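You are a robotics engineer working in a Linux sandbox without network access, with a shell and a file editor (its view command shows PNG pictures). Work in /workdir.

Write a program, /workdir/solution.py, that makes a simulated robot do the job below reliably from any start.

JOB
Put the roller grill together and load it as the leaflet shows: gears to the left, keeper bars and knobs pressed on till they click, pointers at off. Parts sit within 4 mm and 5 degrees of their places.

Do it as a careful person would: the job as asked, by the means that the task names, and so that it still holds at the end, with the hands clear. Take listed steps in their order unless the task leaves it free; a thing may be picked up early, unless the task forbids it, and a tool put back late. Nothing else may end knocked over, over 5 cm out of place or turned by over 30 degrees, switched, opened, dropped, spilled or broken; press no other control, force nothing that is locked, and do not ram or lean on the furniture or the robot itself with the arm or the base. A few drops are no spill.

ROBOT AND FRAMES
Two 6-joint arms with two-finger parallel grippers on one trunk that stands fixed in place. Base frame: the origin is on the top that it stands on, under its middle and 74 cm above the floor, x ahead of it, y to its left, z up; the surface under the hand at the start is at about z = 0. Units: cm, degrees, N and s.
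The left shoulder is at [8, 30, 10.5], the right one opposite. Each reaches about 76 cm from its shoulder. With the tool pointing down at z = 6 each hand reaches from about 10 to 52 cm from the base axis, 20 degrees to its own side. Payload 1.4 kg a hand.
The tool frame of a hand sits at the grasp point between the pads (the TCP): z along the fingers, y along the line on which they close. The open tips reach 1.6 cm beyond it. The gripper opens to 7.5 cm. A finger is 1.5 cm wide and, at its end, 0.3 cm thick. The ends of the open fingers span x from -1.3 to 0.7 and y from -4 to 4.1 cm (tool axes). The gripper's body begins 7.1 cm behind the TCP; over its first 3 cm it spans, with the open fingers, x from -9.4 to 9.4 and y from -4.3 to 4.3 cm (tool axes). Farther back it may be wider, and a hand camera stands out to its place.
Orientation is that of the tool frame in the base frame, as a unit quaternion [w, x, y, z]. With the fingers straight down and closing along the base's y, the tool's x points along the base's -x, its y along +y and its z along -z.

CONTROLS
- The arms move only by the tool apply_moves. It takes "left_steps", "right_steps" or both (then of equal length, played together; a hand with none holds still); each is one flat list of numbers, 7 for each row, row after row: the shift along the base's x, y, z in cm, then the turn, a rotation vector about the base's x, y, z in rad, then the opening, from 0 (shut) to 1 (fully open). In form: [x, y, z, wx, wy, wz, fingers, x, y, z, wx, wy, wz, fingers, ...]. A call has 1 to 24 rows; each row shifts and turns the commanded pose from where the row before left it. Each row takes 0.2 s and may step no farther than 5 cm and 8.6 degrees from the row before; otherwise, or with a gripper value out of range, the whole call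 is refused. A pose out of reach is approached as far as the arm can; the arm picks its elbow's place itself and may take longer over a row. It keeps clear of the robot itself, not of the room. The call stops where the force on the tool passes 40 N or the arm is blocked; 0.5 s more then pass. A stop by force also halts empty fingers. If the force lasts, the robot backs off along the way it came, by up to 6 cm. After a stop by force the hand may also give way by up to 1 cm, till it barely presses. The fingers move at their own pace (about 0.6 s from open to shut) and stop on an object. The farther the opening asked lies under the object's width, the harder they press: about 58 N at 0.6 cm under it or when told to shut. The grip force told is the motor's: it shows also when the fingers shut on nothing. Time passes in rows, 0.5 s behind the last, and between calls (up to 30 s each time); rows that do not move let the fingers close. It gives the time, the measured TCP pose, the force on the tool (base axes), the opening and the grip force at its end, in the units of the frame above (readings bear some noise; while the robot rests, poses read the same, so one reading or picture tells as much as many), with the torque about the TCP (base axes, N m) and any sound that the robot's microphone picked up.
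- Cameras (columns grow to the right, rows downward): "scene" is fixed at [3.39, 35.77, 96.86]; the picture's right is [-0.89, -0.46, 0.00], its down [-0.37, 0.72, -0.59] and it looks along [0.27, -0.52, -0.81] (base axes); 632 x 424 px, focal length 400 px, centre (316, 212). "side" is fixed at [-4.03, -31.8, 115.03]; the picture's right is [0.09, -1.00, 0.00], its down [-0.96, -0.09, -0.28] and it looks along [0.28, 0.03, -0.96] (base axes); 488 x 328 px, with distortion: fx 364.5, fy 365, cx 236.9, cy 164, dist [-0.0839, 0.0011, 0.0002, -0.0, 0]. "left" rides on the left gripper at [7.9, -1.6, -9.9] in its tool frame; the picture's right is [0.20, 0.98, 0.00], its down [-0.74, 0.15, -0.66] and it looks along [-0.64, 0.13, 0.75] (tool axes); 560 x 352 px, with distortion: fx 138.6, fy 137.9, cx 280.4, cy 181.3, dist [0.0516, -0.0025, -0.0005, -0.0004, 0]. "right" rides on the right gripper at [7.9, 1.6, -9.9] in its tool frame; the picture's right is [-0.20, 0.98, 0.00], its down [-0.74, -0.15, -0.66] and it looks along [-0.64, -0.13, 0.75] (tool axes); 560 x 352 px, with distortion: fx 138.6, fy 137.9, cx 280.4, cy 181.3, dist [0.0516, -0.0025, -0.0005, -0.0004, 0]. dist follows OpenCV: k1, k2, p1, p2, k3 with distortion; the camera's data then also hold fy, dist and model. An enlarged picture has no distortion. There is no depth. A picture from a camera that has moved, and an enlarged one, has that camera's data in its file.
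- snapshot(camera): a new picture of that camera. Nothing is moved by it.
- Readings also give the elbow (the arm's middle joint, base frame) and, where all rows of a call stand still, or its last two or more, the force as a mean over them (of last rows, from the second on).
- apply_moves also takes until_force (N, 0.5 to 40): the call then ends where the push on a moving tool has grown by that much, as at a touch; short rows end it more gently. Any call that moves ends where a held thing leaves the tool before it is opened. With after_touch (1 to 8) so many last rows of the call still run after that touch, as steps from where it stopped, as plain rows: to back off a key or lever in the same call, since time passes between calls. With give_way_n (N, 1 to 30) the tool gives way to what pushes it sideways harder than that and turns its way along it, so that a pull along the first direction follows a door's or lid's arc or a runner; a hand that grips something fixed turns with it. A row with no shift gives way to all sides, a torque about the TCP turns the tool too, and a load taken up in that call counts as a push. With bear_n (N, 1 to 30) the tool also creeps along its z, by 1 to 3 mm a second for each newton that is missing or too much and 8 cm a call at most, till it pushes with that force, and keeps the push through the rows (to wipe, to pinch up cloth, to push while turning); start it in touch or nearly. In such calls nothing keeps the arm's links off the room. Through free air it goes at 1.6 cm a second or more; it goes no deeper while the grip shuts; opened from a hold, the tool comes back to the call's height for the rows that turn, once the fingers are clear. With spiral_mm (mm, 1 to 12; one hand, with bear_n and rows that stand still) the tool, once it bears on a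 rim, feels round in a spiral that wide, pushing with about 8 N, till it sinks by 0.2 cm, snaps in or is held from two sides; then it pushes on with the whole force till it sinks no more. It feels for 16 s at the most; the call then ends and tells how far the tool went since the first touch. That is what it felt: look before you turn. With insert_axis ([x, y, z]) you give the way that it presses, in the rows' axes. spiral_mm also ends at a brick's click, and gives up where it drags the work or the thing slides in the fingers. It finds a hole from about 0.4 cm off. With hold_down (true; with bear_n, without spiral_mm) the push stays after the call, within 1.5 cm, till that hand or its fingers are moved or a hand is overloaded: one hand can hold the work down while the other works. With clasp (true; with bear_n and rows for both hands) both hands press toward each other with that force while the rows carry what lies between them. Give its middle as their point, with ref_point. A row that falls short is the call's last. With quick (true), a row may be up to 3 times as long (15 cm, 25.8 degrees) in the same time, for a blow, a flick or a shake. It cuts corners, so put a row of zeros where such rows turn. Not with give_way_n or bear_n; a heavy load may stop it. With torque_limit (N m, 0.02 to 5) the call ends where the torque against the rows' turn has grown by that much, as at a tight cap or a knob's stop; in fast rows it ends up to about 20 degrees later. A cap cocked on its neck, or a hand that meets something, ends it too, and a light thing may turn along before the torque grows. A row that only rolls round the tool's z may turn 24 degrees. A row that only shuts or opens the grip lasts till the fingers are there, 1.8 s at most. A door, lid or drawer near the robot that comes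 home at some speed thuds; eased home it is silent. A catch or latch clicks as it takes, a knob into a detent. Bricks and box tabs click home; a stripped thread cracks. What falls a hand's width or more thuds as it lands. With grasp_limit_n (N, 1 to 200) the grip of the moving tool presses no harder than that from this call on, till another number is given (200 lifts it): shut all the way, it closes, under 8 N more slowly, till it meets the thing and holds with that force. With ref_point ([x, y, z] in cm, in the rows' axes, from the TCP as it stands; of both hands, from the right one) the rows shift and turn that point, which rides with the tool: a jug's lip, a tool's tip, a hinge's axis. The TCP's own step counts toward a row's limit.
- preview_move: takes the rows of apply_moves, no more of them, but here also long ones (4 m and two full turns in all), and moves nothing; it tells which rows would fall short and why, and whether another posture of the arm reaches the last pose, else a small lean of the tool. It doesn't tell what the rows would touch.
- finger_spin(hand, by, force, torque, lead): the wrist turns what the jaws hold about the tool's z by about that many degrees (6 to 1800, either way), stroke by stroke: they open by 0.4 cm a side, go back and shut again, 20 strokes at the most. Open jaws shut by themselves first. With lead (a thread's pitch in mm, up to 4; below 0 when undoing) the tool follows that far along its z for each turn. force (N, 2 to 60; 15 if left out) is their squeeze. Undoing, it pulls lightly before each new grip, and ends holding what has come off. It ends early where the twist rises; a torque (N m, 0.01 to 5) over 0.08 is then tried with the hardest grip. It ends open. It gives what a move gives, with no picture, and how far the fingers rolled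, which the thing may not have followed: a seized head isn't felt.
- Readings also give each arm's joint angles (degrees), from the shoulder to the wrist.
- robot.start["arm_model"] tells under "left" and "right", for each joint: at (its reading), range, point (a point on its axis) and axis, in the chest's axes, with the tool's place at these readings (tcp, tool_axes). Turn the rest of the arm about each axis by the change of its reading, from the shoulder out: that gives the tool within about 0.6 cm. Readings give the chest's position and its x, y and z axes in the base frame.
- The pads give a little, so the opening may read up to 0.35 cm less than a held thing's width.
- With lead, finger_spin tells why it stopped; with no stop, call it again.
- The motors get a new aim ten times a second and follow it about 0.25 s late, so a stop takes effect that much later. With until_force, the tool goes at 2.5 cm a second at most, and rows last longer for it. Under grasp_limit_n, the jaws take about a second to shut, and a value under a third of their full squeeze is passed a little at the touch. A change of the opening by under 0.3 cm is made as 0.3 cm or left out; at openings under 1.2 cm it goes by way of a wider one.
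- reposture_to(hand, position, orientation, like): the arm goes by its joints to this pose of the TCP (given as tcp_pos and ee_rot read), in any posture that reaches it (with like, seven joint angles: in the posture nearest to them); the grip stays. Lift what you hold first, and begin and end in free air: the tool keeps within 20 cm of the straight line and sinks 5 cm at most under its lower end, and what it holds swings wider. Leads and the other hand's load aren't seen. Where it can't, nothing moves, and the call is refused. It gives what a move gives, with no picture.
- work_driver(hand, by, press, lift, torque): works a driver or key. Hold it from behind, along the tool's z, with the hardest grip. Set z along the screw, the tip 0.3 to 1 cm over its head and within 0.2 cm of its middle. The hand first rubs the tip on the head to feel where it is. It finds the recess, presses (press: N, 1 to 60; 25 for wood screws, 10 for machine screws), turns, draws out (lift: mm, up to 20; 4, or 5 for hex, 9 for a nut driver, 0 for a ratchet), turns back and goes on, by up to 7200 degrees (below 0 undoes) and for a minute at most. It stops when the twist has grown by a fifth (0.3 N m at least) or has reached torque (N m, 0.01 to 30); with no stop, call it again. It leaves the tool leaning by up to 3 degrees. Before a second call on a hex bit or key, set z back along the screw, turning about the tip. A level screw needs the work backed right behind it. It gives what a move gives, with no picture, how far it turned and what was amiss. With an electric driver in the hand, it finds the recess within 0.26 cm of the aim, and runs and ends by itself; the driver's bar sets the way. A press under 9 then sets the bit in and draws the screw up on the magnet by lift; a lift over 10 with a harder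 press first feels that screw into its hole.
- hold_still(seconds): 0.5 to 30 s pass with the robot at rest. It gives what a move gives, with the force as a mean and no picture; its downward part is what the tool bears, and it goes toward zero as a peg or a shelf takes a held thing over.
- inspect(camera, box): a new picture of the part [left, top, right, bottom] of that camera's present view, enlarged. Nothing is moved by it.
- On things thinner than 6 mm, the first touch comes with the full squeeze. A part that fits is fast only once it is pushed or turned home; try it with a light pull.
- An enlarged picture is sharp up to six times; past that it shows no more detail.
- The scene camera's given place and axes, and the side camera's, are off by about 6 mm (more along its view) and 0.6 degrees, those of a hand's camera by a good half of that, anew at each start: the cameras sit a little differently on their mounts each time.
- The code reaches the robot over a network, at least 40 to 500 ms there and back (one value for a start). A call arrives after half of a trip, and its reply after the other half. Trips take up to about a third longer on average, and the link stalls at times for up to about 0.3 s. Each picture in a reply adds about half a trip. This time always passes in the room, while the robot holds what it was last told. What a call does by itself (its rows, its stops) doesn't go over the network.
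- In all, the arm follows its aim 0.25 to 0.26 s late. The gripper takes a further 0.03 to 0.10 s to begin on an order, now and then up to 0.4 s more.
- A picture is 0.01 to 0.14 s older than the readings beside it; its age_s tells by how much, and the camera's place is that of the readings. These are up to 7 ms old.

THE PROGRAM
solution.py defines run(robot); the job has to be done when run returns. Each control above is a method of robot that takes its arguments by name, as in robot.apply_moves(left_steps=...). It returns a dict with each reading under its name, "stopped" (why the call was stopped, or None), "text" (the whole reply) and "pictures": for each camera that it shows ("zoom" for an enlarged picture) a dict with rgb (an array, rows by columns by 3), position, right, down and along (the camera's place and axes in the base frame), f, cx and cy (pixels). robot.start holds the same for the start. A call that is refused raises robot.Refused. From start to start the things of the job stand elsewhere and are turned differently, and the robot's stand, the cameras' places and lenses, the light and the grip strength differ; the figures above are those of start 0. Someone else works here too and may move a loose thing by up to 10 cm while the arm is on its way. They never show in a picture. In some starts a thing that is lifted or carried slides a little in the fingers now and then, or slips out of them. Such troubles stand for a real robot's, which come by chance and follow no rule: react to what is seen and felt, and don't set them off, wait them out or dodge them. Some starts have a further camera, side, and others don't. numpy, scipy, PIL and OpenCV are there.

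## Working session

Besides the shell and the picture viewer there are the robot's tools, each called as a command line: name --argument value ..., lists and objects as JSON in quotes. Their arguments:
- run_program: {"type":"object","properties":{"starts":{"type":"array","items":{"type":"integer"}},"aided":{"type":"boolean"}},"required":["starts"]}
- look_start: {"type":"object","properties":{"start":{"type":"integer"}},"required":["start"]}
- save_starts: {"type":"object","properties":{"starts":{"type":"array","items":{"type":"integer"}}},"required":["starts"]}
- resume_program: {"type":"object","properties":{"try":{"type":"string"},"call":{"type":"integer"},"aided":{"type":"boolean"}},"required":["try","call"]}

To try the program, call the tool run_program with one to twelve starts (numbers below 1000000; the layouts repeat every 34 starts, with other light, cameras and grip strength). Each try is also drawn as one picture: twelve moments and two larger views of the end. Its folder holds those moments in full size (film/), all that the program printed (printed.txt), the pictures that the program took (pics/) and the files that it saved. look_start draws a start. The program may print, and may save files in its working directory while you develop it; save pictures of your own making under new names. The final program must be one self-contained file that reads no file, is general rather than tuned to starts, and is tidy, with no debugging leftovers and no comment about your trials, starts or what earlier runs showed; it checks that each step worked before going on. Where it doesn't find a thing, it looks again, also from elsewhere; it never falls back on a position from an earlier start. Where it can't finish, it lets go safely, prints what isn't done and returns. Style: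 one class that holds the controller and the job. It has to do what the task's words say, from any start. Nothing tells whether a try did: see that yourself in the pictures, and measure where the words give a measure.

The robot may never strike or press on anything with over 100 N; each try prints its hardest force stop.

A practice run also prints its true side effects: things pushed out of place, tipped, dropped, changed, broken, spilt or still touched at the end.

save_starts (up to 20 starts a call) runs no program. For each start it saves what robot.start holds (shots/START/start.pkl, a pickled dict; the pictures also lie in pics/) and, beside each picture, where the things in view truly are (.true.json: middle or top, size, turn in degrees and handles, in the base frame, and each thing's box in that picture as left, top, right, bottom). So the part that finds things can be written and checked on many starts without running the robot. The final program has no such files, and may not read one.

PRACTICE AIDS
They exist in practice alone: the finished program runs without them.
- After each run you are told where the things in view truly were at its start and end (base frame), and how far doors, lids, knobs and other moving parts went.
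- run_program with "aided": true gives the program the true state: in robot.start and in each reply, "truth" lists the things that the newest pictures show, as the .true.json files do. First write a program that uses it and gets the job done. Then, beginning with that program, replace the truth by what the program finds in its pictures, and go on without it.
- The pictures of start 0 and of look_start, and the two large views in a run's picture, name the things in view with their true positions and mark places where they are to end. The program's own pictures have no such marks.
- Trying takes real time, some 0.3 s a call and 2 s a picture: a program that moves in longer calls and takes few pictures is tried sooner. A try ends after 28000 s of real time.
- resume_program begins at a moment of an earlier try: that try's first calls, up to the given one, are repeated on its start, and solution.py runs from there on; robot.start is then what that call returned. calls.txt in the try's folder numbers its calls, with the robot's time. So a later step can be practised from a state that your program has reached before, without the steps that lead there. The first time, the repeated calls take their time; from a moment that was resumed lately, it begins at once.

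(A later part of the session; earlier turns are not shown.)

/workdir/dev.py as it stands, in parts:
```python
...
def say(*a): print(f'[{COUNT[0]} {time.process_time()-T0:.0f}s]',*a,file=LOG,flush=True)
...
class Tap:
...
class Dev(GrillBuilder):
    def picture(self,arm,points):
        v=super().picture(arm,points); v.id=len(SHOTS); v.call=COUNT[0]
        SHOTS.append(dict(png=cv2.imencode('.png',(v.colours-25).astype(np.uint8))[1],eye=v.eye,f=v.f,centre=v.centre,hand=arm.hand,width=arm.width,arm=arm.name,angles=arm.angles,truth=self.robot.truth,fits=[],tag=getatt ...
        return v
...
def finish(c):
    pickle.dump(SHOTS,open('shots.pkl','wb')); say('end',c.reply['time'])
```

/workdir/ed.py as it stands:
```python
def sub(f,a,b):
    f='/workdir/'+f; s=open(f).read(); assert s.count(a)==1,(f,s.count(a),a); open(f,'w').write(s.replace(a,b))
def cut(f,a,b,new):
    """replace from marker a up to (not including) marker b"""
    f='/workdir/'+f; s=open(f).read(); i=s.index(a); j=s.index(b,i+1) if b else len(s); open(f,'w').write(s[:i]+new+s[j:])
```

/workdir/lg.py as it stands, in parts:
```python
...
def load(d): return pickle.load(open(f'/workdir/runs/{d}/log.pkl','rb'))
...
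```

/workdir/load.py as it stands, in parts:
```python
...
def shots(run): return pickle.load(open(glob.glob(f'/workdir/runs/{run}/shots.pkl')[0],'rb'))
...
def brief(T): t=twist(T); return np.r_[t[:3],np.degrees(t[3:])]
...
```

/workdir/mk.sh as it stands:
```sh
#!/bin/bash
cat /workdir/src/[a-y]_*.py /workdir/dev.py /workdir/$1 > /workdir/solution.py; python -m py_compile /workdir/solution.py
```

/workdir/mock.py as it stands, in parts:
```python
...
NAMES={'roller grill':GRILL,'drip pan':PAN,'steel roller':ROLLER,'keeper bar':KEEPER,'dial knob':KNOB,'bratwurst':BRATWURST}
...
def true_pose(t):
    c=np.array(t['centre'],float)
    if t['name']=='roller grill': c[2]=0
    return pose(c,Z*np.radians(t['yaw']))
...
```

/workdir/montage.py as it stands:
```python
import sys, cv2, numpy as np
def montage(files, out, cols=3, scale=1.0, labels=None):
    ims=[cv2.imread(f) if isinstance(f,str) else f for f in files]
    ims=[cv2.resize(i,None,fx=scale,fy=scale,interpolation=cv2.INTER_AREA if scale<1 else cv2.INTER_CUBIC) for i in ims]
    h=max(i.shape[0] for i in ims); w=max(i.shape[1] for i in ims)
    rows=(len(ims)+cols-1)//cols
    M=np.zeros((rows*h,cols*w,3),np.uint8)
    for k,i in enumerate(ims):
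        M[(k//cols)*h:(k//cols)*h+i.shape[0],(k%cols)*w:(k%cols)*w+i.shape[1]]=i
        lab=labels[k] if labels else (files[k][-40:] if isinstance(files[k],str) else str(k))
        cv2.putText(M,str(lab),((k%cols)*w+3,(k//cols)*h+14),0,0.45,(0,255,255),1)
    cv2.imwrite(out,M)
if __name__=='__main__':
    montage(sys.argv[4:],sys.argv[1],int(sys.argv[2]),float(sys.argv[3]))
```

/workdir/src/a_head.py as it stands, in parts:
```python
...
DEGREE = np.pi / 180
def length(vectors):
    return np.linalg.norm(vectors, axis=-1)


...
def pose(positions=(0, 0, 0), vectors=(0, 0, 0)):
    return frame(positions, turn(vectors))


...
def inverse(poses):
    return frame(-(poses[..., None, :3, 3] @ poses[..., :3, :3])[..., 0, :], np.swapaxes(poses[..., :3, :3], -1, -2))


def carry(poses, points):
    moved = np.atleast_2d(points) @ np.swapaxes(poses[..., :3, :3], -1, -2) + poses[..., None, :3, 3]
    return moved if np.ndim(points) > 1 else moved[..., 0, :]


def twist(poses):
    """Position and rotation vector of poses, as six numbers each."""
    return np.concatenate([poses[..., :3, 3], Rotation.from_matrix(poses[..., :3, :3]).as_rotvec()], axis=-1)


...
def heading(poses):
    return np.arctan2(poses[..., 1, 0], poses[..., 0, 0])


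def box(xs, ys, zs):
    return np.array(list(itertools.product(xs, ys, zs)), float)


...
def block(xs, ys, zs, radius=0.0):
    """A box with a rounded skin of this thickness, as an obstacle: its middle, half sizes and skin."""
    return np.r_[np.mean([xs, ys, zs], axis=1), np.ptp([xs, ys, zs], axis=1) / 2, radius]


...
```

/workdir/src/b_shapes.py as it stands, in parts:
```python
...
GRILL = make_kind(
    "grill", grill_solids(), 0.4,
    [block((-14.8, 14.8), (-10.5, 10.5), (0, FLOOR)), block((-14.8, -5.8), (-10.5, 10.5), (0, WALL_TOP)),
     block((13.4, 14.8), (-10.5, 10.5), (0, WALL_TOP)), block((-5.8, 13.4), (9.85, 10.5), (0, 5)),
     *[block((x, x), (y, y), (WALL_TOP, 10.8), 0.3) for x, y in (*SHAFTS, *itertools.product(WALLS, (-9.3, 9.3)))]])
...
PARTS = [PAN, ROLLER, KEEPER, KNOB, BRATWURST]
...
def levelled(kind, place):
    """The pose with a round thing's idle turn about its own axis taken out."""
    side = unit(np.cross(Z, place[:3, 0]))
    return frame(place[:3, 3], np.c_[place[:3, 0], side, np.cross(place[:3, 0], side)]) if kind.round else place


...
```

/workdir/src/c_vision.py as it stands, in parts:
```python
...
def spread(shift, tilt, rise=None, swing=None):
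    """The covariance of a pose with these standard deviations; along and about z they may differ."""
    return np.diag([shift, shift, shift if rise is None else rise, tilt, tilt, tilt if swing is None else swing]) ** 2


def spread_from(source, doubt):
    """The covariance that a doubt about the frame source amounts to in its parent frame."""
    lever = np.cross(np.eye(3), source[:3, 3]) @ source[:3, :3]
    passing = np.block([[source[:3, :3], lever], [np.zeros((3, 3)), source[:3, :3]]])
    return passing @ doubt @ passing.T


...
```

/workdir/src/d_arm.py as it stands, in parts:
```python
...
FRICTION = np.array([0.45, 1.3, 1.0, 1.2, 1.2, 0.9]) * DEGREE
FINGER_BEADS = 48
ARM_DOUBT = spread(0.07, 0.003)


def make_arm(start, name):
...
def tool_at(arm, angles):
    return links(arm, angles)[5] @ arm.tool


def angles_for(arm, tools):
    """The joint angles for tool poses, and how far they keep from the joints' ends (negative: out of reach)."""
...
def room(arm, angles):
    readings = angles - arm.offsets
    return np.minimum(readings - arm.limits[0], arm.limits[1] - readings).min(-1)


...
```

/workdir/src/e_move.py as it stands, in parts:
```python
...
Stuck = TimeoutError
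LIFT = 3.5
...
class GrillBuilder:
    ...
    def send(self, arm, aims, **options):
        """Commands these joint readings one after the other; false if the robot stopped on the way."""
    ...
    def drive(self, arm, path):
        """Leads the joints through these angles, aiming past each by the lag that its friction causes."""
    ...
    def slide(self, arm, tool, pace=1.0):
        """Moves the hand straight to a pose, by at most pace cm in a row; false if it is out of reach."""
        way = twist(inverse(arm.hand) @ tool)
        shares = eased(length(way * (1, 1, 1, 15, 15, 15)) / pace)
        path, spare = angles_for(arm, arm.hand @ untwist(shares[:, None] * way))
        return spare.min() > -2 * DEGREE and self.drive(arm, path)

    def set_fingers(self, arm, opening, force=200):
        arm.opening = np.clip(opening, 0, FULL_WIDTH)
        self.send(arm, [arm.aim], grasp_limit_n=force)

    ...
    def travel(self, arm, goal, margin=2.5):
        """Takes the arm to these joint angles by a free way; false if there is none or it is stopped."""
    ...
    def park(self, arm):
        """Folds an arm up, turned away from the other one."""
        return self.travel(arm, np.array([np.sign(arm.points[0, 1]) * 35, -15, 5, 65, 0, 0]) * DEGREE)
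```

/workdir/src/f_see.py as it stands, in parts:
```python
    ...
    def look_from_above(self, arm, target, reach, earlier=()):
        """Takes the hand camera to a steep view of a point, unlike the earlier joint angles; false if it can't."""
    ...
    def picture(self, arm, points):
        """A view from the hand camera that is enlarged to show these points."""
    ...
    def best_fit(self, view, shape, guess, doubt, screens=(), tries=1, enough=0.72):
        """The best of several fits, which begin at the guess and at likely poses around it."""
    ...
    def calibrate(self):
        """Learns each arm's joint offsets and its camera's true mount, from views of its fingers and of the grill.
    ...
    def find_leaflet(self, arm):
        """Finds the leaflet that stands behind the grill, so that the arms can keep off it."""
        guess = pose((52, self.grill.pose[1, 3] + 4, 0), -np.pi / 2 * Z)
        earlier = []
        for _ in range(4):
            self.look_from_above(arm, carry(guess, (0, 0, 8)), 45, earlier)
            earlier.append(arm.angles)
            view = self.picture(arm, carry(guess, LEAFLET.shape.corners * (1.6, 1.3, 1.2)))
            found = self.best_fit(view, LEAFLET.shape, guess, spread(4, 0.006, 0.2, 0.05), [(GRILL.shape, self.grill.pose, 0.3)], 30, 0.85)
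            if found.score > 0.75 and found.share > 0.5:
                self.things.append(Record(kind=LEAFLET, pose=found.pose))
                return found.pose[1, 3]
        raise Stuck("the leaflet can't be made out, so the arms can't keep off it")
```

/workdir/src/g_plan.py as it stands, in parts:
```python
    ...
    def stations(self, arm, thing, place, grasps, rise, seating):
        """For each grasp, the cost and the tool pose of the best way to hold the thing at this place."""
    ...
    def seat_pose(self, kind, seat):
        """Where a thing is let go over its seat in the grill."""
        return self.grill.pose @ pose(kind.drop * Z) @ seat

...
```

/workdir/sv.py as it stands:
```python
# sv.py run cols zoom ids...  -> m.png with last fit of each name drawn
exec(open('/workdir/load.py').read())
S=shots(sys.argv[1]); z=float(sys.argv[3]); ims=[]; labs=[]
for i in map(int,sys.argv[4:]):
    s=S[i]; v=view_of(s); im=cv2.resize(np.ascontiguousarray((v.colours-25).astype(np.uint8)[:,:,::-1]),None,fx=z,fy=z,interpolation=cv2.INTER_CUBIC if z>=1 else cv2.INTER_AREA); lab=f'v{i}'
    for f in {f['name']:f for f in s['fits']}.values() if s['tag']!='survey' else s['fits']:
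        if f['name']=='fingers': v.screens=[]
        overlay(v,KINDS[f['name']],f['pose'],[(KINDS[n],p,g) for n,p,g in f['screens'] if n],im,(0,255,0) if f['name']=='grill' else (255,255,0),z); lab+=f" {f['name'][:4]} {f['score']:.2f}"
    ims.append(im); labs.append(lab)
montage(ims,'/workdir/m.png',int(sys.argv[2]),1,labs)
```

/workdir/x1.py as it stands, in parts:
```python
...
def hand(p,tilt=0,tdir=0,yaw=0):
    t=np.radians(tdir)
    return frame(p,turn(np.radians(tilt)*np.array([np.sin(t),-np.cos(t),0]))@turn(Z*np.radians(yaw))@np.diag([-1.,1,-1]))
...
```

View /workdir/m.png

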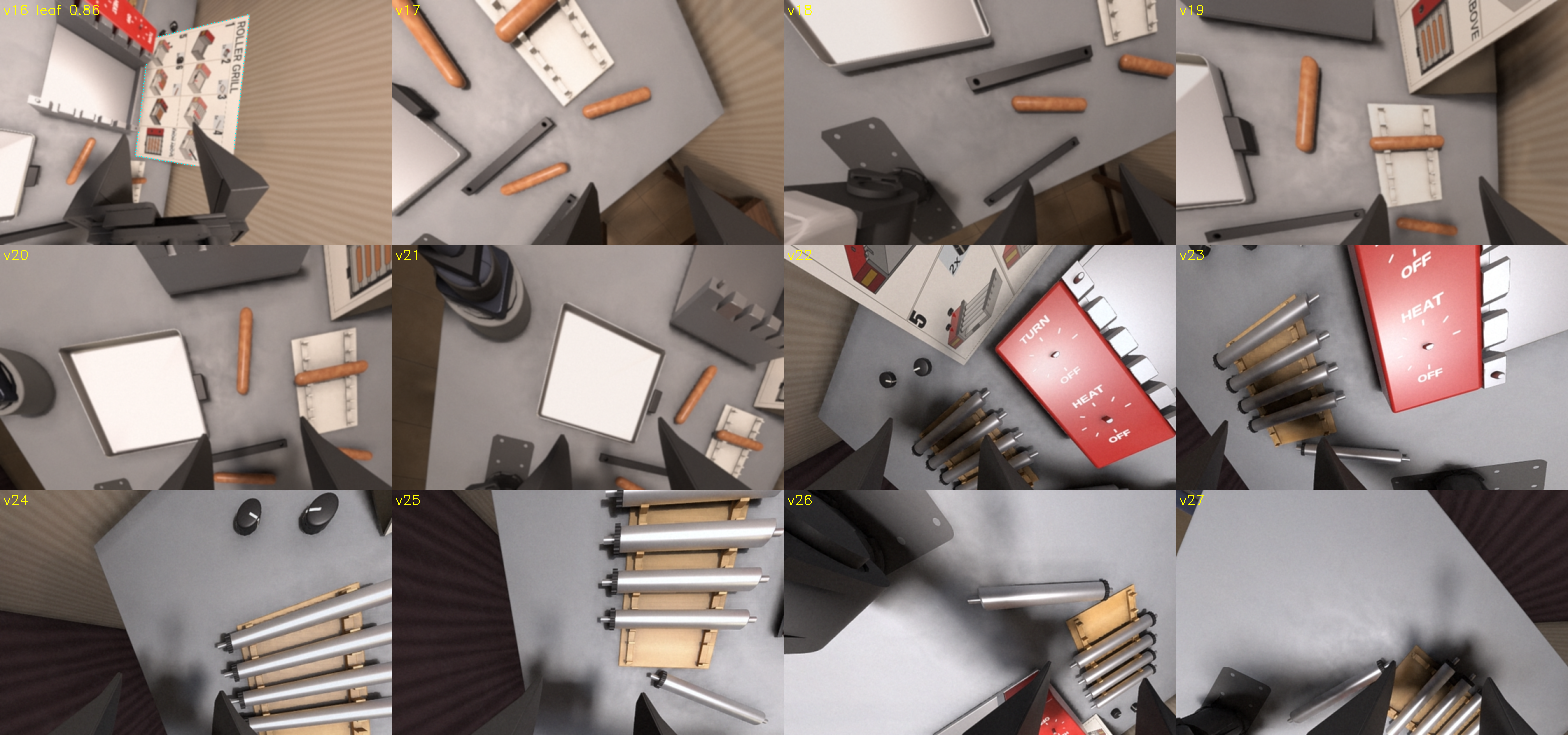

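```bash
cd /workdir
python - <<'E'
from ed import *
sub('src/e_move.py','''    def set_fingers(''','''    def steer(self, arm, grip, goal, tolerance, tries=4):
        """Brings a frame that rides with the hand to an upright pose, and tells by how much it misses.

        Small misses are made up by shoulder and wrist alone, which place the hand more finely than the other joints.
        """
        def misses(angles):
            return twist(inverse(goal) @ tool_at(arm, angles) @ grip) * (1, 1, 0.4, 3, 3, 10)

        fine = np.eye(6)[[1, 3, 4, 5]]
        for _ in range(tries):
            miss = misses(arm.angles)
            if length(miss) < tolerance:
                break
            slopes = (misses(arm.angles + 1e-4 * fine) - miss) / 1e-4
            angles = arm.angles - np.linalg.lstsq(slopes.T, miss, rcond=None)[0] @ fine
            if length(misses(angles)) < 0.7 * tolerance and np.abs(angles - arm.angles).max() < 3 * DEGREE and room(arm, angles) > 0:
                moved = self.drive(arm, np.linspace(arm.angles, angles, 3)[1:])
            else:
                moved = self.slide(arm, goal @ inverse(grip), 0.7)
            if not moved:
                break
        return length(misses(arm.angles))

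    def bear(self, arm, point, force):
        """Pushes straight down through a point with about this force, by the give of the joints."""
        rise = carry(tool_at(arm, arm.angles + 1e-4 * np.eye(6)) @ inverse(arm.hand), point)[:, 2] - point[2]
        torques = -force * rise / 1e-4 / 100
        aim = arm.readings + torques / STIFFNESS + FRICTION * np.tanh(torques / STIFFNESS / FRICTION)
        return self.send(arm, np.linspace(arm.aim, aim, 6)[1:])

    def set_fingers(''')
sub('src/d_arm.py','FINGER_BEADS = 48','STIFFNESS = np.array([80, 80, 80, 10, 10, 10])\nFINGER_BEADS = 48')
sub('src/d_arm.py','ARM_DOUBT = spread(0.07, 0.003)','ARM_DOUBT = spread(0.07, 0.003)\nVIEW_DOUBT = spread(0.2, 0.006)\nGRIP_DOUBT = np.diag([0.4, 0.12, 0.3, 0.015, 0.05, 0.02]) ** 2')
E
cat > src/h_job.py <<'E'
    # ------------------------------------------------------------ taking and placing

    def sight(self, view, thing, doubt, tries=1):
        """Fits a thing to the view, from its known pose with this doubt; takes over the pose if the fit is good."""
        screens = [(other.kind.shape, other.pose, 0.15) for other in self.things if other is not thing]
        found = self.best_fit(view, thing.kind.shape, thing.pose, doubt, screens, tries)
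        if found.score > 0.5:
            thing.pose = found.pose
        return found.score > 0.5

    def sight_loose(self, arm, thing, shift):
        view = self.picture(arm, carry(thing.pose, thing.kind.shape.corners + 2 * np.sign(thing.kind.shape.corners)))
        doubt = spread(shift, 0.02, 0.15, shift / length(thing.kind.shape.corners).max())
        good = self.sight(view, thing, doubt + spread_from(inverse(thing.pose) @ view.eye, VIEW_DOUBT), 8)
        thing.pose = levelled(thing.kind, thing.pose)
        return good

    def sight_grill(self, view, shift):
        grill = self.grill
        grill.pose = pose(grill.pose[:3, 3] * (1, 1, 0), heading(grill.pose) * Z)
        good = self.sight(view, grill, spread(shift, 0, 0, shift / 20) + spread_from(inverse(grill.pose) @ view.eye, VIEW_DOUBT), 8)
        for thing in self.things:
            if thing.seat is not None:
                thing.pose = grill.pose @ thing.seat
        return good

    def sight_load(self, view):
        arm = view.arm
        good = self.sight(view, arm.load, spread_from(inverse(arm.load.grip), GRIP_DOUBT), 8)
        arm.load.grip = inverse(arm.hand) @ arm.load.pose
        return good

    def leaned_back(self, arm, angles, rise):
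        """The joint angles after the shoulder alone has raised the hand by so much."""
        reach = length(tool_at(arm, angles)[:2, 3] - arm.points[0, :2])
        return angles - np.eye(6)[1] * rise / max(reach, 20)

    def hover(self, arm, tool):
        """Takes the hand to a pose a little above this one."""
        angles, spare = angles_for(arm, pose(4 * Z) @ tool)
        return self.travel(arm, angles if spare > DEGREE else self.leaned_back(arm, angles_for(arm, tool)[0], 4))

    def pick(self, plan):
        arm, thing, kind = plan.arm, plan.thing, plan.thing.kind
        grip = inverse(plan.grasp)
        self.park(self.arms[arm is self.arms[0]])
        arm.opening = kind.width + 1.7
        if not self.hover(arm, pose(LIFT * Z) @ thing.pose @ plan.grasp) or not self.sight_loose(arm, thing, 0.6):
            return False
        self.steer(arm, grip, pose(LIFT * Z) @ thing.pose, 0.4, 2)
        if not self.sight_loose(arm, thing, 0.2):
            return False
        self.steer(arm, grip, pose(LIFT / 2 * Z) @ thing.pose, 0.25, 2)
        self.steer(arm, grip, thing.pose, 0.15, 3)
        thing.grip = inverse(arm.hand) @ thing.pose
        thing.grip[1, 3] = grip[1, 3]
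        self.set_fingers(arm, 0, kind.squeeze)
        arm.load = thing
        self.slide(arm, pose(LIFT * Z) @ arm.hand, 0.8)
        return self.sight_load(self.picture(arm, carry(thing.pose, kind.shape.corners * 1.3)))

    def look_at_seat(self, arm, seat, shift):
        kind = arm.load.kind
        view = self.picture(arm, np.vstack([carry(arm.load.pose, kind.shape.corners), carry(self.grill.pose @ seat, box((-9, 9), (-9, 9), [0]))]))
        return self.sight_load(view) and self.sight_grill(view, shift)

    def mount(self, arm, seat):
        thing, kind = arm.load, arm.load.kind
        above = kind.entry + 0.7
        costs, tools = self.stations(arm, thing, self.seat_pose(kind, seat), inverse(thing.grip)[None], above, True)
        held = inverse(self.grill.pose) @ tools[0] @ thing.grip
        if not self.hover(arm, pose(above * Z) @ tools[0]) or not self.look_at_seat(arm, seat, 0.5):
            return False

        def lower(rise, tolerance, tries):
            upright = inverse(seat) @ pose(-kind.drop * Z) @ held
            return self.steer(arm, thing.grip @ inverse(upright), pose(rise * Z) @ self.seat_pose(kind, seat), tolerance, tries)

        for rise, tolerance in ((above + 0.6, 0.25), (kind.entry + 0.3, 0.1)):
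            lower(rise, tolerance, 5)
            if not self.look_at_seat(arm, seat, 0.15):
                return False
        lower(kind.entry + 0.25, 0.08, 4)
        lags = arm.lags.copy()
        for rise in np.linspace(kind.entry, 0, int(kind.entry / 0.7) + 2)[1:]:
            lower(rise, 0.12, 2)
        self.look_at_seat(arm, seat, 0.15)
        if kind.clicks:
            for force in (8, 14, 20, 26, 32):
                if not self.bear(arm, thing.pose[:3, 3], force):
                    break
            self.bear(arm, thing.pose[:3, 3], 0)
            self.look_at_seat(arm, seat, 0.15)
        arm.lags = lags
        self.set_fingers(arm, kind.width + kind.play)
        arm.load, thing.seat = None, seat
        thing.pose = self.grill.pose @ seat
        self.slide(arm, pose(min(above, 3) * Z) @ arm.hand, 0.8)
        self.drive(arm, np.linspace(arm.angles, self.leaned_back(arm, arm.angles, 3), 4)[1:])
        return True

    def lay_down(self, arm, spot):
        thing, kind = arm.load, arm.load.kind
        costs, tools = self.stations(arm, thing, spot, inverse(thing.grip)[None], LIFT, False)
        if not self.hover(arm, pose(LIFT * Z) @ tools[0]):
            return False
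        self.sight_load(self.picture(arm, carry(thing.pose, kind.shape.corners * 1.3)))
        place = tools[0] @ thing.grip
        self.steer(arm, np.eye(4), pose(1.2 * Z) @ tools[0], 0.3, 2)
        self.slide(arm, pose(-0.1 * Z) @ tools[0], 0.4)
        self.set_fingers(arm, kind.width + 1.7)
        arm.load = None
        thing.pose = levelled(kind, thing.pose)
        self.slide(arm, pose((LIFT + 1) * Z) @ arm.hand, 0.8)
        return True

    def install(self, kind, seat):
        for _ in range(4):
            plan = self.plan([thing for thing in self.things if thing.kind is kind and thing.seat is None], seat)
            if not self.pick(plan):
                raise Stuck("pick")
            if plan.spot is None:
                return self.mount(plan.arm, seat)
            self.lay_down(plan.arm, plan.spot)
E
cat > x3.py <<'E'
class Exp(Dev):
    def spot_grill(self,view):
        return [true_pose(t) for t in self.robot.truth if t['name']=='roller grill'][0]@pose((1,-1,0),Z*0.04)
    def steer(self,arm,grip,goal,tol,tries=4):
        n=COUNT[0]; m=super().steer(arm,grip,goal,tol,tries); say(f' steer {COUNT[0]-n} calls miss {m:.2f}/{tol}',brief(inverse(goal)@arm.hand@grip),'F',np.array(self.reply[arm.name+'_contact_force'])); return m
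    def bear(self,arm,point,force):
        ok=super().bear(arm,point,force); say(' bear',force,ok,'z',round(arm.hand[2,3],2),'F',np.array(self.reply[arm.name+'_contact_force'])); return ok
    def set_fingers(self,arm,o,force=200):
        super().set_fingers(arm,o,force); say(' fingers',o,'->',arm.width,self.reply[arm.name+'_grip_force'])
    def look_at_seat(self,arm,seat,shift):
        ok=super().look_at_seat(arm,seat,shift); say(' seat rel',ok,brief(inverse(self.grill.pose@seat)@arm.load.pose)); return ok
    def pick(self,plan):
        say('PICK',plan.thing.kind.name,plan.arm.name,round(plan.cost,1),plan.thing.pose[:3,3],'relay' if plan.spot is not None else ''); return super().pick(plan)
    def mount(self,arm,seat):
        say('MOUNT'); return super().mount(arm,seat)
def run(robot):
    c=Exp(Tap(robot))
    try:
        c.grill=Record(kind=GRILL,pose=c.spot_grill(None),seat=None); c.things.append(c.grill)
        c.park(c.arms[0]); c.calibrate()
        mid=c.find_leaflet(c.arms[1]); c.things[-1].seat=None; c.unseen=[]; c.table=block((-6,74),(mid-56,mid+56),(-50,50))
        c.robot.snapshot(camera='scene')
        seen={}
        for t in list(robot.start['truth'])+list(c.robot.truth): seen[(t['name'],tuple(t['centre']))]=t
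        for t in seen.values():
            k=t['name']
            if k in NAMES and k!='roller grill': c.things.append(Record(kind=NAMES[k],pose=true_pose(t),seat=None))
            elif k in('roller rest','sausage board'):
                h=(7.5,12) if k=='roller rest' else (6,9); P=carry(true_pose(t),box((-h[0],h[0]),(-h[1],h[1]),[0])); c.clutter.append(block(*zip(P.min(0)[:2],P.max(0)[:2]),(0,2)))
        say([t.kind.name for t in c.things])
        for kind in PARTS:
            for seat in kind.seats:
                if not c.install(kind,seat): raise Stuck('mount')
        for a in c.arms: c.park(a)
    except Exception: say(traceback.format_exc())
    finally: finish(c)
E
sed -i 's/self.things.append(Record(kind=LEAFLET, pose=found.pose))/self.things.append(Record(kind=LEAFLET, pose=found.pose, seat=None))/' src/f_see.py
./mk.sh x3.py; python mock.py 14 5 9 1
```

```text
14 dr: L3 | ro: L0 L1 L1 L1 L1 | ke: L4 R4 | kn: L2 L3 | br: L2 L4 R4 R4 8s
5 dr: R1 | ro: R2 L3 L2 L1 L1 | ke: R1 R0 | kn: L2 L4 | br: R1 R1 R1 R5 7s
9 dr: R1 | ro: L1 L1 L1 L1 R4 | ke: R1 R0 | kn: L1 L2 | br: R1 R1 R2 R2 7s
1 dr: R1 | ro: L1 L1 L1 L1 L0 | ke: R2 R0 | kn: L1 L6>L0 | br: R1 R1 R2 R2 9s
```

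```bash
cd /workdir; python - <<'E'
from ed import *
sub('src/e_move.py','''        return self.travel(arm, np.array([np.sign(arm.points[0, 1]) * 35, -15, 5, 65, 0, 0]) * DEGREE)''','''        angles = np.array([np.sign(arm.points[0, 1]) * 35, -15, 5, 65, 0, 0]) * DEGREE
        return self.miss(arm, angles) < 4 or self.travel(arm, angles)''')
E
./mk.sh x3.py
```

```text
(no output)
```

run_program --starts '[9]' --aided true

```text
start 9: the program ran to its end; ended at 143 s after 59 calls; force stops 0; side effects: grill pan is still touched; picture: runs/014_start9/film.png
truly, at the start (base frame, cm): roller grill middle [34.6, -3.8, 5.6], turned -98.0 degrees; drip pan middle [29.7, -32.3, 1.2], turned -89.0 degrees; steel roller middle [15.0, 29.6, 1.4], turned -98.0 degrees; steel roller middle [28.2, 25.9, 2.7], turned -94.0 degrees; steel roller middle [33.0, 25.5, 2.7], turned -94.0 degrees; steel roller middle [37.8, 25.2, 2.7], turned -94.0 degrees; steel roller middle [42.5, 24.8, 2.7], turned -94.0 degrees; bratwurst middle [49.4, -28.7, 2.1], turned 9.0 degrees; bratwurst middle [50.6, -55.3, 1.1], turned 165.0 degrees; bratwurst middle [50.7, -37.4, 2.1], turned 9.0 degrees; bratwurst middle [54.9, -48.4, 1.1], turned -153.0 degrees; keeper bar middle [29.5, -46.2, 0.7], turned -84.0 degrees; dial knob middle [54.1, 31.8, 1.0], turned -117.0 degrees; keeper bar middle [8.5, -52.6, 0.7], turned 54.0 degrees; dial knob middle [60.7, 38.3, 1.0], turned -22.0 degrees; roller rest middle [33.0, 25.5, 1.4], turned -94.0 degrees
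truly, at the end (base frame, cm): roller grill middle [34.6, -3.8, 5.6], turned -98.0 degrees; drip pan middle [33.0, -7.0, 15.8], turned -97.0 degrees; steel roller middle [15.0, 29.6, 1.4], turned -98.0 degrees; steel roller middle [28.2, 25.9, 2.7], turned -94.0 degrees; steel roller middle [33.0, 25.5, 2.7], turned -94.0 degrees; steel roller middle [37.8, 25.2, 2.7], turned -94.0 degrees; steel roller middle [42.5, 24.8, 2.7], turned -94.0 degrees; bratwurst middle [49.4, -28.7, 2.1], turned 9.0 degrees; bratwurst middle [50.6, -55.3, 1.1], turned 165.0 degrees; bratwurst middle [50.7, -37.4, 2.1], turned 9.0 degrees; bratwurst middle [54.9, -48.4, 1.1], turned -153.0 degrees; keeper bar middle [29.5, -46.2, 0.7], turned -84.0 degrees; dial knob middle [54.1, 31.8, 1.0], turned -117.0 degrees; keeper bar middle [8.5, -52.6, 0.7], turned 54.0 degrees; dial knob middle [60.7, 38.3, 1.0], turned -22.0 degrees; roller rest middle [33.0, 25.5, 1.4], turned -94.0 degrees
```

```bash
cd /workdir; tail -n +19 runs/014_start9/log.txt | cut -c1-220; python - <<'E'
exec(open('/workdir/load.py').read())
print(len(shots('014_start9')))
E
python sv.py 014_start9 2 1.3 17 18 19 20
```

```text
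[45 3s] PICK drip pan right 0.5 [ 29.7 -32.3   1.2] 
[47 3s] v17 drip pan 0.60 sh0.80 d [-1.08 -2.86  0.1  -0.25 -0.79 -2.87] err [-1.08 -2.86  0.1  -0.25 -0.79 -2.87]
[48 3s]  steer 1 calls miss 0.12/0.4 [-0.06  0.02  0.2   0.54 -0.07  0.33] F [1.5 0.3 1. ]
[49 3s] v18 drip pan 0.55 sh0.90 d [ 0.47  0.07 -0.18  0.71 -0.56 -0.05] err [-0.6  -2.82 -0.08  0.44 -1.37 -2.91]
[50 3s]  steer 1 calls miss 0.14/0.25 [0.04 0.12 0.12 0.4  0.4  0.16] F [-0.8  0.9  1.5]
[53 3s]  steer 3 calls miss 0.24/0.15 [ 0.07 -0.22 -0.01 -0.72 -0.08  0.09] F [-4.7  1.7 13.4]
[54 3s]  fingers 0 -> 2.07 56.3
[56 4s] v19 drip pan 0.72 sh0.72 d [ 1.3   0.06 -0.41 -1.51  0.75 -0.6 ] err [ 0.68 -2.68  0.   -2.32 -1.17 -3.32]
[56 4s] MOUNT
[59 4s] v20 drip pan 0.75 sh0.76 d [ 0.31 -0.17  0.31 -1.12  0.45  0.93] err [ 1.22 -0.93  0.12 -1.6   1.39 -3.13]
[59 4s] v20 grill 0.42 sh0.52 d [-0.05 -0.07  0.03 -0.03  0.09  0.06] err [ 1.19 -0.75  0.03 -0.03  0.09 -3.13]
[59 4s]  seat rel False [-0.35 -0.27 13.52 -1.65  1.33  1.06]
[59 4s] Traceback (most recent call last):
  File "solution.py", line 1112, in run
    if not c.install(kind,seat): raise Stuck('mount')
                                 ^^^^^^^^^^^^^^^^^^^^
TimeoutError: mount

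[59 4s] end 142.2
21
```

View /workdir/m.png

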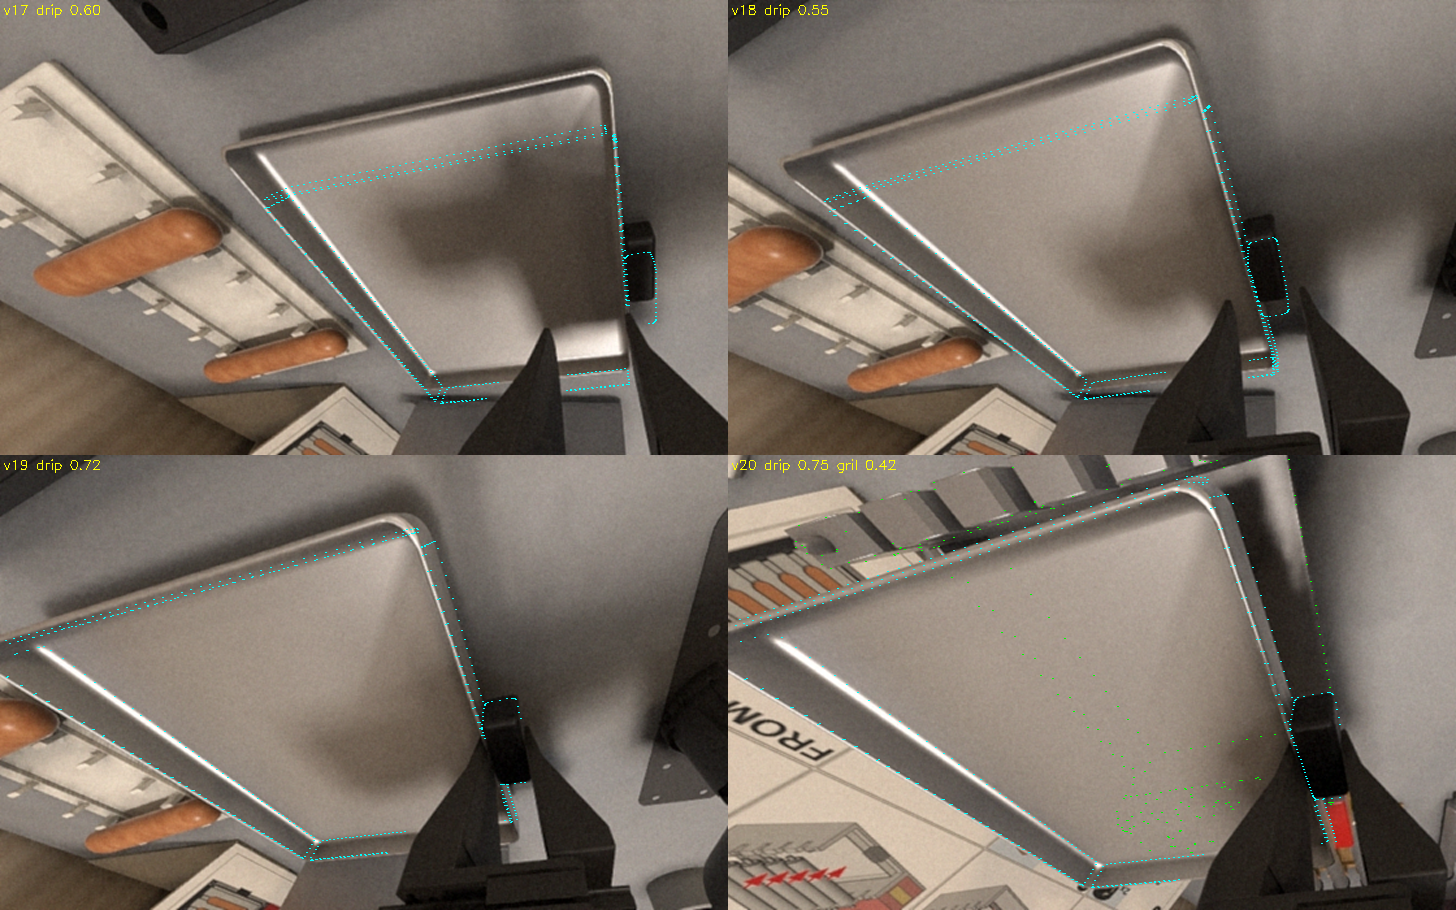

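```bash
cd /workdir; head -18 runs/014_start9/log.txt | cut -c1-200; cat runs/013_start5/log.txt | cut -c1-200 | head -19
```

```text
[4 0s] v0 grill 0.79 sh0.73 d [-0.86  0.1  -0.09 -1.86 -0.64 -1.69] err [ 0.13 -0.94 -0.09 -1.85 -0.67  0.6 ]
[5 1s] v1 fingers 0.53 sh0.59 d [ 0.54  0.08 -0.25 -0.19  0.27  0.39] 
[9 1s] v2 grill 0.82 sh0.78 d [-0.01  0.37  0.42  0.23 -0.62  0.58] err [-0.6   0.65  0.42  0.23 -0.62  1.05]
[10 2s] v3 fingers 0.62 sh0.50 d [-0.02 -0.02 -0.01  0.03 -0.02 -0.03] 
[12 2s] v4 grill 0.82 sh0.82 d [-0.02 -0.15  0.05 -0.57 -0.19  0.22] err [-0.27  0.38  0.05 -0.57 -0.19 -0.01]
[14 2s] v5 grill 0.79 sh0.80 d [ 0.76  0.17  0.27  0.05 -0.75 -0.43] err [ 0.55  0.72  0.27  0.05 -0.75 -0.91]
[18 2s] v6 grill 0.81 sh0.67 d [-0.07  0.11 -0.14 -0.15 -0.07  0.29] err [-0.08  0.77 -0.14 -0.15 -0.07 -0.34]
[20 2s] v7 grill 0.82 sh0.95 d [-0.36 -0.07 -0.32 -0.18  0.42  0.29] err [-0.32  0.58 -0.32 -0.17  0.42 -0.5 ]
[24 2s] v8 grill 0.77 sh0.85 d [-1.54  2.41  1.06  7.42  0.94  1.95] err [-1.52  2.99  1.06  7.43  0.89  1.16]
[25 2s] v9 fingers 0.64 sh0.49 d [-0.59  0.39  0.21 -0.04 -0.   -0.3 ] 
[29 2s] v10 grill 0.80 sh0.79 d [-0.83 -0.55  0.1  -0.43  1.01 -0.57] err [ 0.04 -0.84  0.1  -0.41  1.01 -3.06]
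[30 2s] v11 fingers 0.60 sh0.50 d [ 0.01  0.01  0.02  0.01  0.09 -0.04] 
[32 2s] v12 grill 0.81 sh0.87 d [-0.27  0.04  0.36 -0.08  0.25 -0.39] err [ 0.82 -0.44  0.36 -0.08  0.25 -3.2 ]
[36 2s] v13 grill 0.78 sh0.90 d [ 0.37 -0.05 -0.17  0.35  0.06 -0.19] err [ 1.47 -0.6  -0.17  0.36  0.05 -3.07]
[38 3s] v14 grill 0.76 sh0.80 d [-0.2  -0.3   0.02 -0.17 -0.09  0.17] err [ 1.01 -0.94  0.02 -0.17 -0.08 -2.96]
[40 3s] v15 grill 0.81 sh0.87 d [ 0.21 -0.11 -0.1   0.02 -0.06 -0.22] err [ 1.43 -0.77 -0.1   0.02 -0.06 -3.35]
[44 3s] v16 leaflet 0.85 sh0.51 d [ 2.97 -3.74  0.36 -0.2   0.31 -3.72] 
[45 3s] ['grill', 'leaflet', 'drip pan', 'roller', 'roller', 'roller', 'roller', 'roller', 'bratwurst', 'bratwurst', 'bratwurst', 'bratwurst', 'keeper bar', 'knob', 'keeper bar', 'knob']
[6 0s] v0 grill 0.81 sh0.83 d [-0.26  0.04 -0.22 -1.92 -1.46 -2.03] err [ 0.74 -0.97 -0.22 -1.89 -1.5   0.27]
[7 0s] v1 fingers 0.65 sh0.50 d [-0.5   0.35  0.31  0.04 -0.01 -0.09] 
[11 1s] v2 grill 0.80 sh0.85 d [-0.32  0.26 -0.52  0.57 -0.02  0.59] err [-0.61  0.78 -0.52  0.57 -0.02  0.46]
[12 1s] v3 fingers 0.53 sh0.50 d [ 0.   -0.01 -0.02  0.04  0.06 -0.01] 
[14 1s] v4 grill 0.81 sh0.70 d [ 0.09 -0.23 -0.31 -0.55  0.06  0.3 ] err [-0.42  0.02 -0.31 -0.55  0.06  0.51]
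[16 1s] v5 grill 0.78 sh0.78 d [ 0.11 -0.21  0.15 -0.18  0.   -0.35] err [-0.18  0.14  0.15 -0.18  0.   -0.33]
[20 1s] v6 grill 0.82 sh0.97 d [ 0.24 -0.05  0.16 -0.34 -0.2   0.04] err [-0.01  0.23  0.16 -0.34 -0.2  -0.15]
[22 1s] v7 grill 0.81 sh0.78 d [-0.08  0.32  0.05  0.09 -0.21  0.3 ] err [-0.33  0.62  0.05  0.09 -0.21  0.16]
[26 1s] v8 grill 0.79 sh0.79 d [ 1.17  1.1  -0.54  1.87 -1.68 -1.69] err [ 0.86  1.47 -0.54  1.87 -1.68 -1.61]
[27 1s] v9 fingers 0.62 sh0.50 d [-0.63  0.17  0.26  0.59  0.13  0.51] 
[29 1s] v10 grill 0.79 sh0.79 d [ 0.43  0.08 -0.13 -0.41 -0.21 -0.5 ] err [ 0.5  -0.04 -0.13 -0.41 -0.21 -1.14]
[30 1s] v11 fingers 0.67 sh0.50 d [-0.02 -0.03  0.04  0.04  0.07 -0.24] 
[34 1s] v12 grill 0.82 sh0.59 d [-0.37 -0.05 -0.08 -0.17  0.65  0.19] err [-0.23 -0.17 -0.08 -0.17  0.65 -0.44]
[36 2s] v13 grill 0.80 sh0.97 d [ 0.06 -0.01  0.16 -0.04  0.13  0.  ] err [ 0.26 -0.17  0.16 -0.04  0.13 -0.65]
[38 2s] v14 grill 0.78 sh0.71 d [ 0.18 -0.01 -0.05 -0.19  0.17 -0.03] err [ 0.38 -0.13 -0.05 -0.19  0.17 -0.62]
[40 2s] v15 grill 0.81 sh0.94 d [ 0.02 -0.08  0.11 -0.23  0.23 -0.01] err [ 0.24 -0.21  0.11 -0.22  0.23 -0.58]
[40 2s] [-1.2   0.9  -0.79  0.38  1.56  0.46] [-0.22 -0.15 -0.53  0.01 -0.    0.  ] [-1.71  0.04  0.28  1.41  2.81 -2.25] [-0.19 -0.04 -0.65  0.    0.01  0.   39.08 -9.65 -1.61]
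[40 2s] [0.11 0.2  0.29 0.19 0.11 0.22]
[42 2s] v16 leaflet 0.86 sh0.51 d [ 0.74  1.92  0.4   0.01  0.36 -1.44] 
```

```bash
cd /workdir; python - <<'E'
from ed import *
sub('dev.py',"angles=arm.angles,","angles=arm.angles,readings=arm.readings,offsets=arm.offsets,mount=arm.mount,")
E
cat > x4.py <<'E'
class Exp(Dev):
    def spot_grill(self,view):
        return [true_pose(t) for t in self.robot.truth if t['name']=='roller grill'][0]@pose((1,-1,0),Z*0.04)
def run(robot):
    c=Exp(Tap(robot))
    try:
        c.grill=Record(kind=GRILL,pose=c.spot_grill(None),seat=None); c.things.append(c.grill)
        c.park(c.arms[0]); c.calibrate(); say(np.degrees(c.state[:6]),c.state[6:12],np.degrees(c.state[12:18]),c.state[18:]); say(np.degrees(np.sqrt(np.diag(c.state_doubt))[:6]))
        c.tag='more'
        mid=c.find_leaflet(c.arms[1]); c.unseen=[block((-9,75),(-200,200),(0,8))]
        for a in c.arms[::-1]:
            e=[]
            for k in range(10):
                c.look_from_above(a,c.grill.pose[:3,3]+6*Z+c.random.normal(0,5,3)*(1,1,0),(22,28,38)[k%3],e); e.append(a.angles)
                v=c.picture(a,carry(c.grill.pose, GRILL.shape.corners * (1.3, 1.4, 1))); c.best_fit(v,GRILL.shape,c.grill.pose,spread(1,0.03),(),20,0.75)
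            c.park(a)
    except Exception: say(traceback.format_exc())
    finally: finish(c)
E
./mk.sh x4.py
```

```text
(no output)
```

run_program --starts '[9,1,3,13]' --aided true

```text
start 9: the program ran to its end; ended at 137 s after 66 calls; force stops 0; side effects: none; picture: runs/015_start9/film.png
truly, at the start (base frame, cm): roller grill middle [34.6, -3.8, 5.6], turned -98.0 degrees; drip pan middle [29.7, -32.3, 1.2], turned -89.0 degrees; steel roller middle [15.0, 29.6, 1.4], turned -98.0 degrees; steel roller middle [28.2, 25.9, 2.7], turned -94.0 degrees; steel roller middle [33.0, 25.5, 2.7], turned -94.0 degrees; steel roller middle [37.8, 25.2, 2.7], turned -94.0 degrees; steel roller middle [42.5, 24.8, 2.7], turned -94.0 degrees; bratwurst middle [49.4, -28.7, 2.1], turned 9.0 degrees; bratwurst middle [50.6, -55.3, 1.1], turned 165.0 degrees; bratwurst middle [50.7, -37.4, 2.1], turned 9.0 degrees; bratwurst middle [54.9, -48.4, 1.1], turned -153.0 degrees; keeper bar middle [29.5, -46.2, 0.7], turned -84.0 degrees; dial knob middle [54.1, 31.8, 1.0], turned -117.0 degrees; keeper bar middle [8.5, -52.6, 0.7], turned 54.0 degrees; dial knob middle [60.7, 38.3, 1.0], turned -22.0 degrees; roller rest middle [33.0, 25.5, 1.4], turned -94.0 degrees
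truly, at the end (base frame, cm): roller grill middle [34.6, -3.8, 5.6], turned -98.0 degrees; drip pan middle [29.7, -32.3, 1.2], turned -89.0 degrees; steel roller middle [15.0, 29.6, 1.4], turned -98.0 degrees; steel roller middle [28.2, 25.9, 2.7], turned -94.0 degrees; steel roller middle [33.0, 25.5, 2.7], turned -94.0 degrees; steel roller middle [37.8, 25.2, 2.7], turned -94.0 degrees; steel roller middle [42.5, 24.8, 2.7], turned -94.0 degrees; bratwurst middle [49.4, -28.7, 2.1], turned 9.0 degrees; bratwurst middle [50.6, -55.3, 1.1], turned 165.0 degrees; bratwurst middle [50.7, -37.4, 2.1], turned 9.0 degrees; bratwurst middle [54.9, -48.4, 1.1], turned -153.0 degrees; keeper bar middle [29.5, -46.2, 0.7], turned -84.0 degrees; dial knob middle [54.1, 31.8, 1.0], turned -117.0 degrees; keeper bar middle [8.5, -52.6, 0.7], turned 54.0 degrees; dial knob middle [60.7, 38.3, 1.0], turned -22.0 degrees; sausage board middle [50.4, -35.2, 1.1], turned 9.0 degrees

start 1: the program ran to its end; ended at 110 s after 63 calls; force stops 0; side effects: none; picture: runs/015_start1/film.png
truly, at the start (base frame, cm): roller grill middle [34.4, 1.0, 5.6], turned -96.0 degrees; drip pan middle [33.0, -26.1, 1.2], turned -87.0 degrees; steel roller middle [22.0, 38.0, 1.4], turned 76.0 degrees; steel roller middle [31.1, 32.4, 2.7], turned -88.0 degrees; steel roller middle [35.9, 32.6, 2.7], turned -88.0 degrees; steel roller middle [40.7, 32.8, 2.7], turned -88.0 degrees; steel roller middle [45.5, 33.0, 2.7], turned -88.0 degrees; bratwurst middle [53.9, -22.4, 2.1], turned -5.0 degrees; bratwurst middle [53.5, -26.8, 2.1], turned -5.0 degrees; bratwurst middle [54.3, -46.6, 1.1], turned 179.0 degrees; bratwurst middle [27.0, -51.9, 1.1], turned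 -22.0 degrees; keeper bar middle [33.6, -39.9, 0.7], turned -93.0 degrees; dial knob middle [55.8, 35.0, 1.0], turned -147.0 degrees; keeper bar middle [32.5, -44.4, 0.7], turned -90.0 degrees; dial knob middle [63.5, 35.8, 1.0], turned 92.0 degrees; roller rest middle [35.9, 32.6, 1.4], turned -88.0 degrees
truly, at the end (base frame, cm): roller grill middle [34.4, 1.0, 5.6], turned -96.0 degrees; drip pan middle [33.0, -26.1, 1.2], turned -87.0 degrees; steel roller middle [22.0, 38.0, 1.4], turned 76.0 degrees; steel roller middle [31.1, 32.4, 2.7], turned -88.0 degrees; steel roller middle [35.9, 32.6, 2.7], turned -88.0 degrees; steel roller middle [40.7, 32.8, 2.7], turned -88.0 degrees; steel roller middle [45.5, 33.0, 2.7], turned -88.0 degrees; bratwurst middle [53.9, -22.4, 2.1], turned -5.0 degrees; bratwurst middle [53.5, -26.8, 2.1], turned -5.0 degrees; bratwurst middle [54.3, -46.6, 1.1], turned 179.0 degrees; bratwurst middle [27.0, -51.9, 1.1], turned -22.0 degrees; keeper bar middle [33.6, -39.9, 0.7], turned -93.0 degrees; dial knob middle [55.8, 35.0, 1.0], turned -147.0 degrees; keeper bar middle [32.5, -44.4, 0.7], turned -90.0 degrees; dial knob middle [63.5, 35.8, 1.0], turned 92.0 degrees; roller rest middle [35.9, 32.6, 1.4], turned -88.0 degrees

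start 3: the program ran to its end; ended at 100 s after 63 calls; force stops 0; side effects: none; picture: runs/015_start3/film.png
truly, at the start (base frame, cm): roller grill middle [35.7, -18.5, 5.6], turned -91.0 degrees; drip pan middle [18.7, -46.8, 1.2], turned -90.0 degrees; steel roller middle [17.0, 5.0, 1.4], turned 100.0 degrees; steel roller middle [31.2, 13.4, 2.7], turned -81.0 degrees; steel roller middle [36.0, 14.2, 2.7], turned -81.0 degrees; steel roller middle [40.7, 14.9, 2.7], turned -81.0 degrees; steel roller middle [45.5, 15.7, 2.7], turned -81.0 degrees; bratwurst middle [61.9, -42.3, 1.6], turned -179.0 degrees; bratwurst middle [55.0, -67.4, 1.1], turned -41.0 degrees; bratwurst middle [51.5, -51.0, 2.1], turned -3.0 degrees; bratwurst middle [51.3, -55.4, 2.1], turned -3.0 degrees; keeper bar middle [32.3, -62.8, 0.7], turned -92.0 degrees; dial knob middle [55.4, 10.3, 1.0], turned -98.0 degrees; keeper bar middle [29.8, -71.9, 0.7], turned -119.0 degrees; dial knob middle [64.7, 13.9, 1.0], turned -76.0 degrees; roller rest middle [36.0, 14.2, 1.4], turned -81.0 degrees
truly, at the end (base frame, cm): roller grill middle [35.7, -18.5, 5.6], turned -91.0 degrees; drip pan middle [18.7, -46.8, 1.2], turned -90.0 degrees; steel roller middle [17.0, 5.0, 1.4], turned 100.0 degrees; steel roller middle [31.2, 13.4, 2.7], turned -81.0 degrees; steel roller middle [36.0, 14.2, 2.7], turned -81.0 degrees; steel roller middle [40.7, 14.9, 2.7], turned -81.0 degrees; steel roller middle [45.5, 15.7, 2.7], turned -81.0 degrees; bratwurst middle [61.9, -42.3, 1.6], turned -179.0 degrees; bratwurst middle [55.0, -67.4, 1.1], turned -41.0 degrees; bratwurst middle [51.5, -51.0, 2.1], turned -3.0 degrees; bratwurst middle [51.3, -55.4, 2.1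], turned -3.0 degrees; keeper bar middle [32.3, -62.8, 0.7], turned -92.0 degrees; dial knob middle [55.4, 10.3, 1.0], turned -98.0 degrees; keeper bar middle [29.8, -71.9, 0.7], turned -119.0 degrees; dial knob middle [64.7, 13.9, 1.0], turned -76.0 degrees; sausage board middle [51.6, -48.8, 1.1], turned -3.0 degrees

start 13: the program ran to its end; ended at 100 s after 60 calls; force stops 0; side effects: none; picture: runs/015_start13/film.png
truly, at the start (base frame, cm): roller grill middle [36.7, -10.2, 5.6], turned -90.0 degrees; drip pan middle [32.8, -37.0, 1.2], turned -91.0 degrees; steel roller middle [21.4, 23.7, 2.7], turned -91.0 degrees; steel roller middle [26.2, 23.6, 2.7], turned -91.0 degrees; steel roller middle [31.0, 23.5, 2.7], turned -91.0 degrees; steel roller middle [35.8, 23.5, 2.7], turned -91.0 degrees; steel roller middle [40.6, 23.4, 2.7], turned -91.0 degrees; bratwurst middle [52.5, -33.9, 2.1], turned 0.0 degrees; bratwurst middle [52.5, -38.3, 2.1], turned 0.0 degrees; bratwurst middle [52.5, -42.7, 2.1], turned 0.0 degrees; bratwurst middle [60.1, -57.5, 1.1], turned -16.0 degrees; keeper bar middle [20.8, -49.6, 0.7], turned -92.0 degrees; dial knob middle [63.4, 26.9, 1.0], turned 140.0 degrees; keeper bar middle [18.3, -55.9, 0.7], turned 83.0 degrees; dial knob middle [47.5, 38.4, 1.0], turned -106.0 degrees; roller rest middle [31.0, 23.5, 1.4], turned -91.0 degrees
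truly, at the end (base frame, cm): roller grill middle [36.7, -10.2, 5.6], turned -90.0 degrees; drip pan middle [32.8, -37.0, 1.2], turned -91.0 degrees; steel roller middle [21.4, 23.7, 2.7], turned -91.0 degrees; steel roller middle [26.2, 23.6, 2.7], turned -91.0 degrees; steel roller middle [31.0, 23.5, 2.7], turned -91.0 degrees; steel roller middle [35.8, 23.5, 2.7], turned -91.0 degrees; steel roller middle [40.6, 23.4, 2.7], turned -91.0 degrees; bratwurst middle [52.5, -33.9, 2.1], turned 0.0 degrees; bratwurst middle [52.5, -38.3, 2.1], turned 0.0 degrees; bratwurst middle [52.5, -42.7, 2.1], turned 0.0 degrees; bratwurst middle [60.1, -57.5, 1.1], turned -16.0 degrees; keeper bar middle [20.8, -49.6, 0.7], turned -92.0 degrees; dial knob middle [63.4, 26.9, 1.0], turned 140.0 degrees; keeper bar middle [18.3, -55.9, 0.7], turned 83.0 degrees; dial knob middle [47.5, 38.4, 1.0], turned -106.0 degrees; roller rest middle [31.0, 23.5, 1.4], turned -91.0 degrees
```

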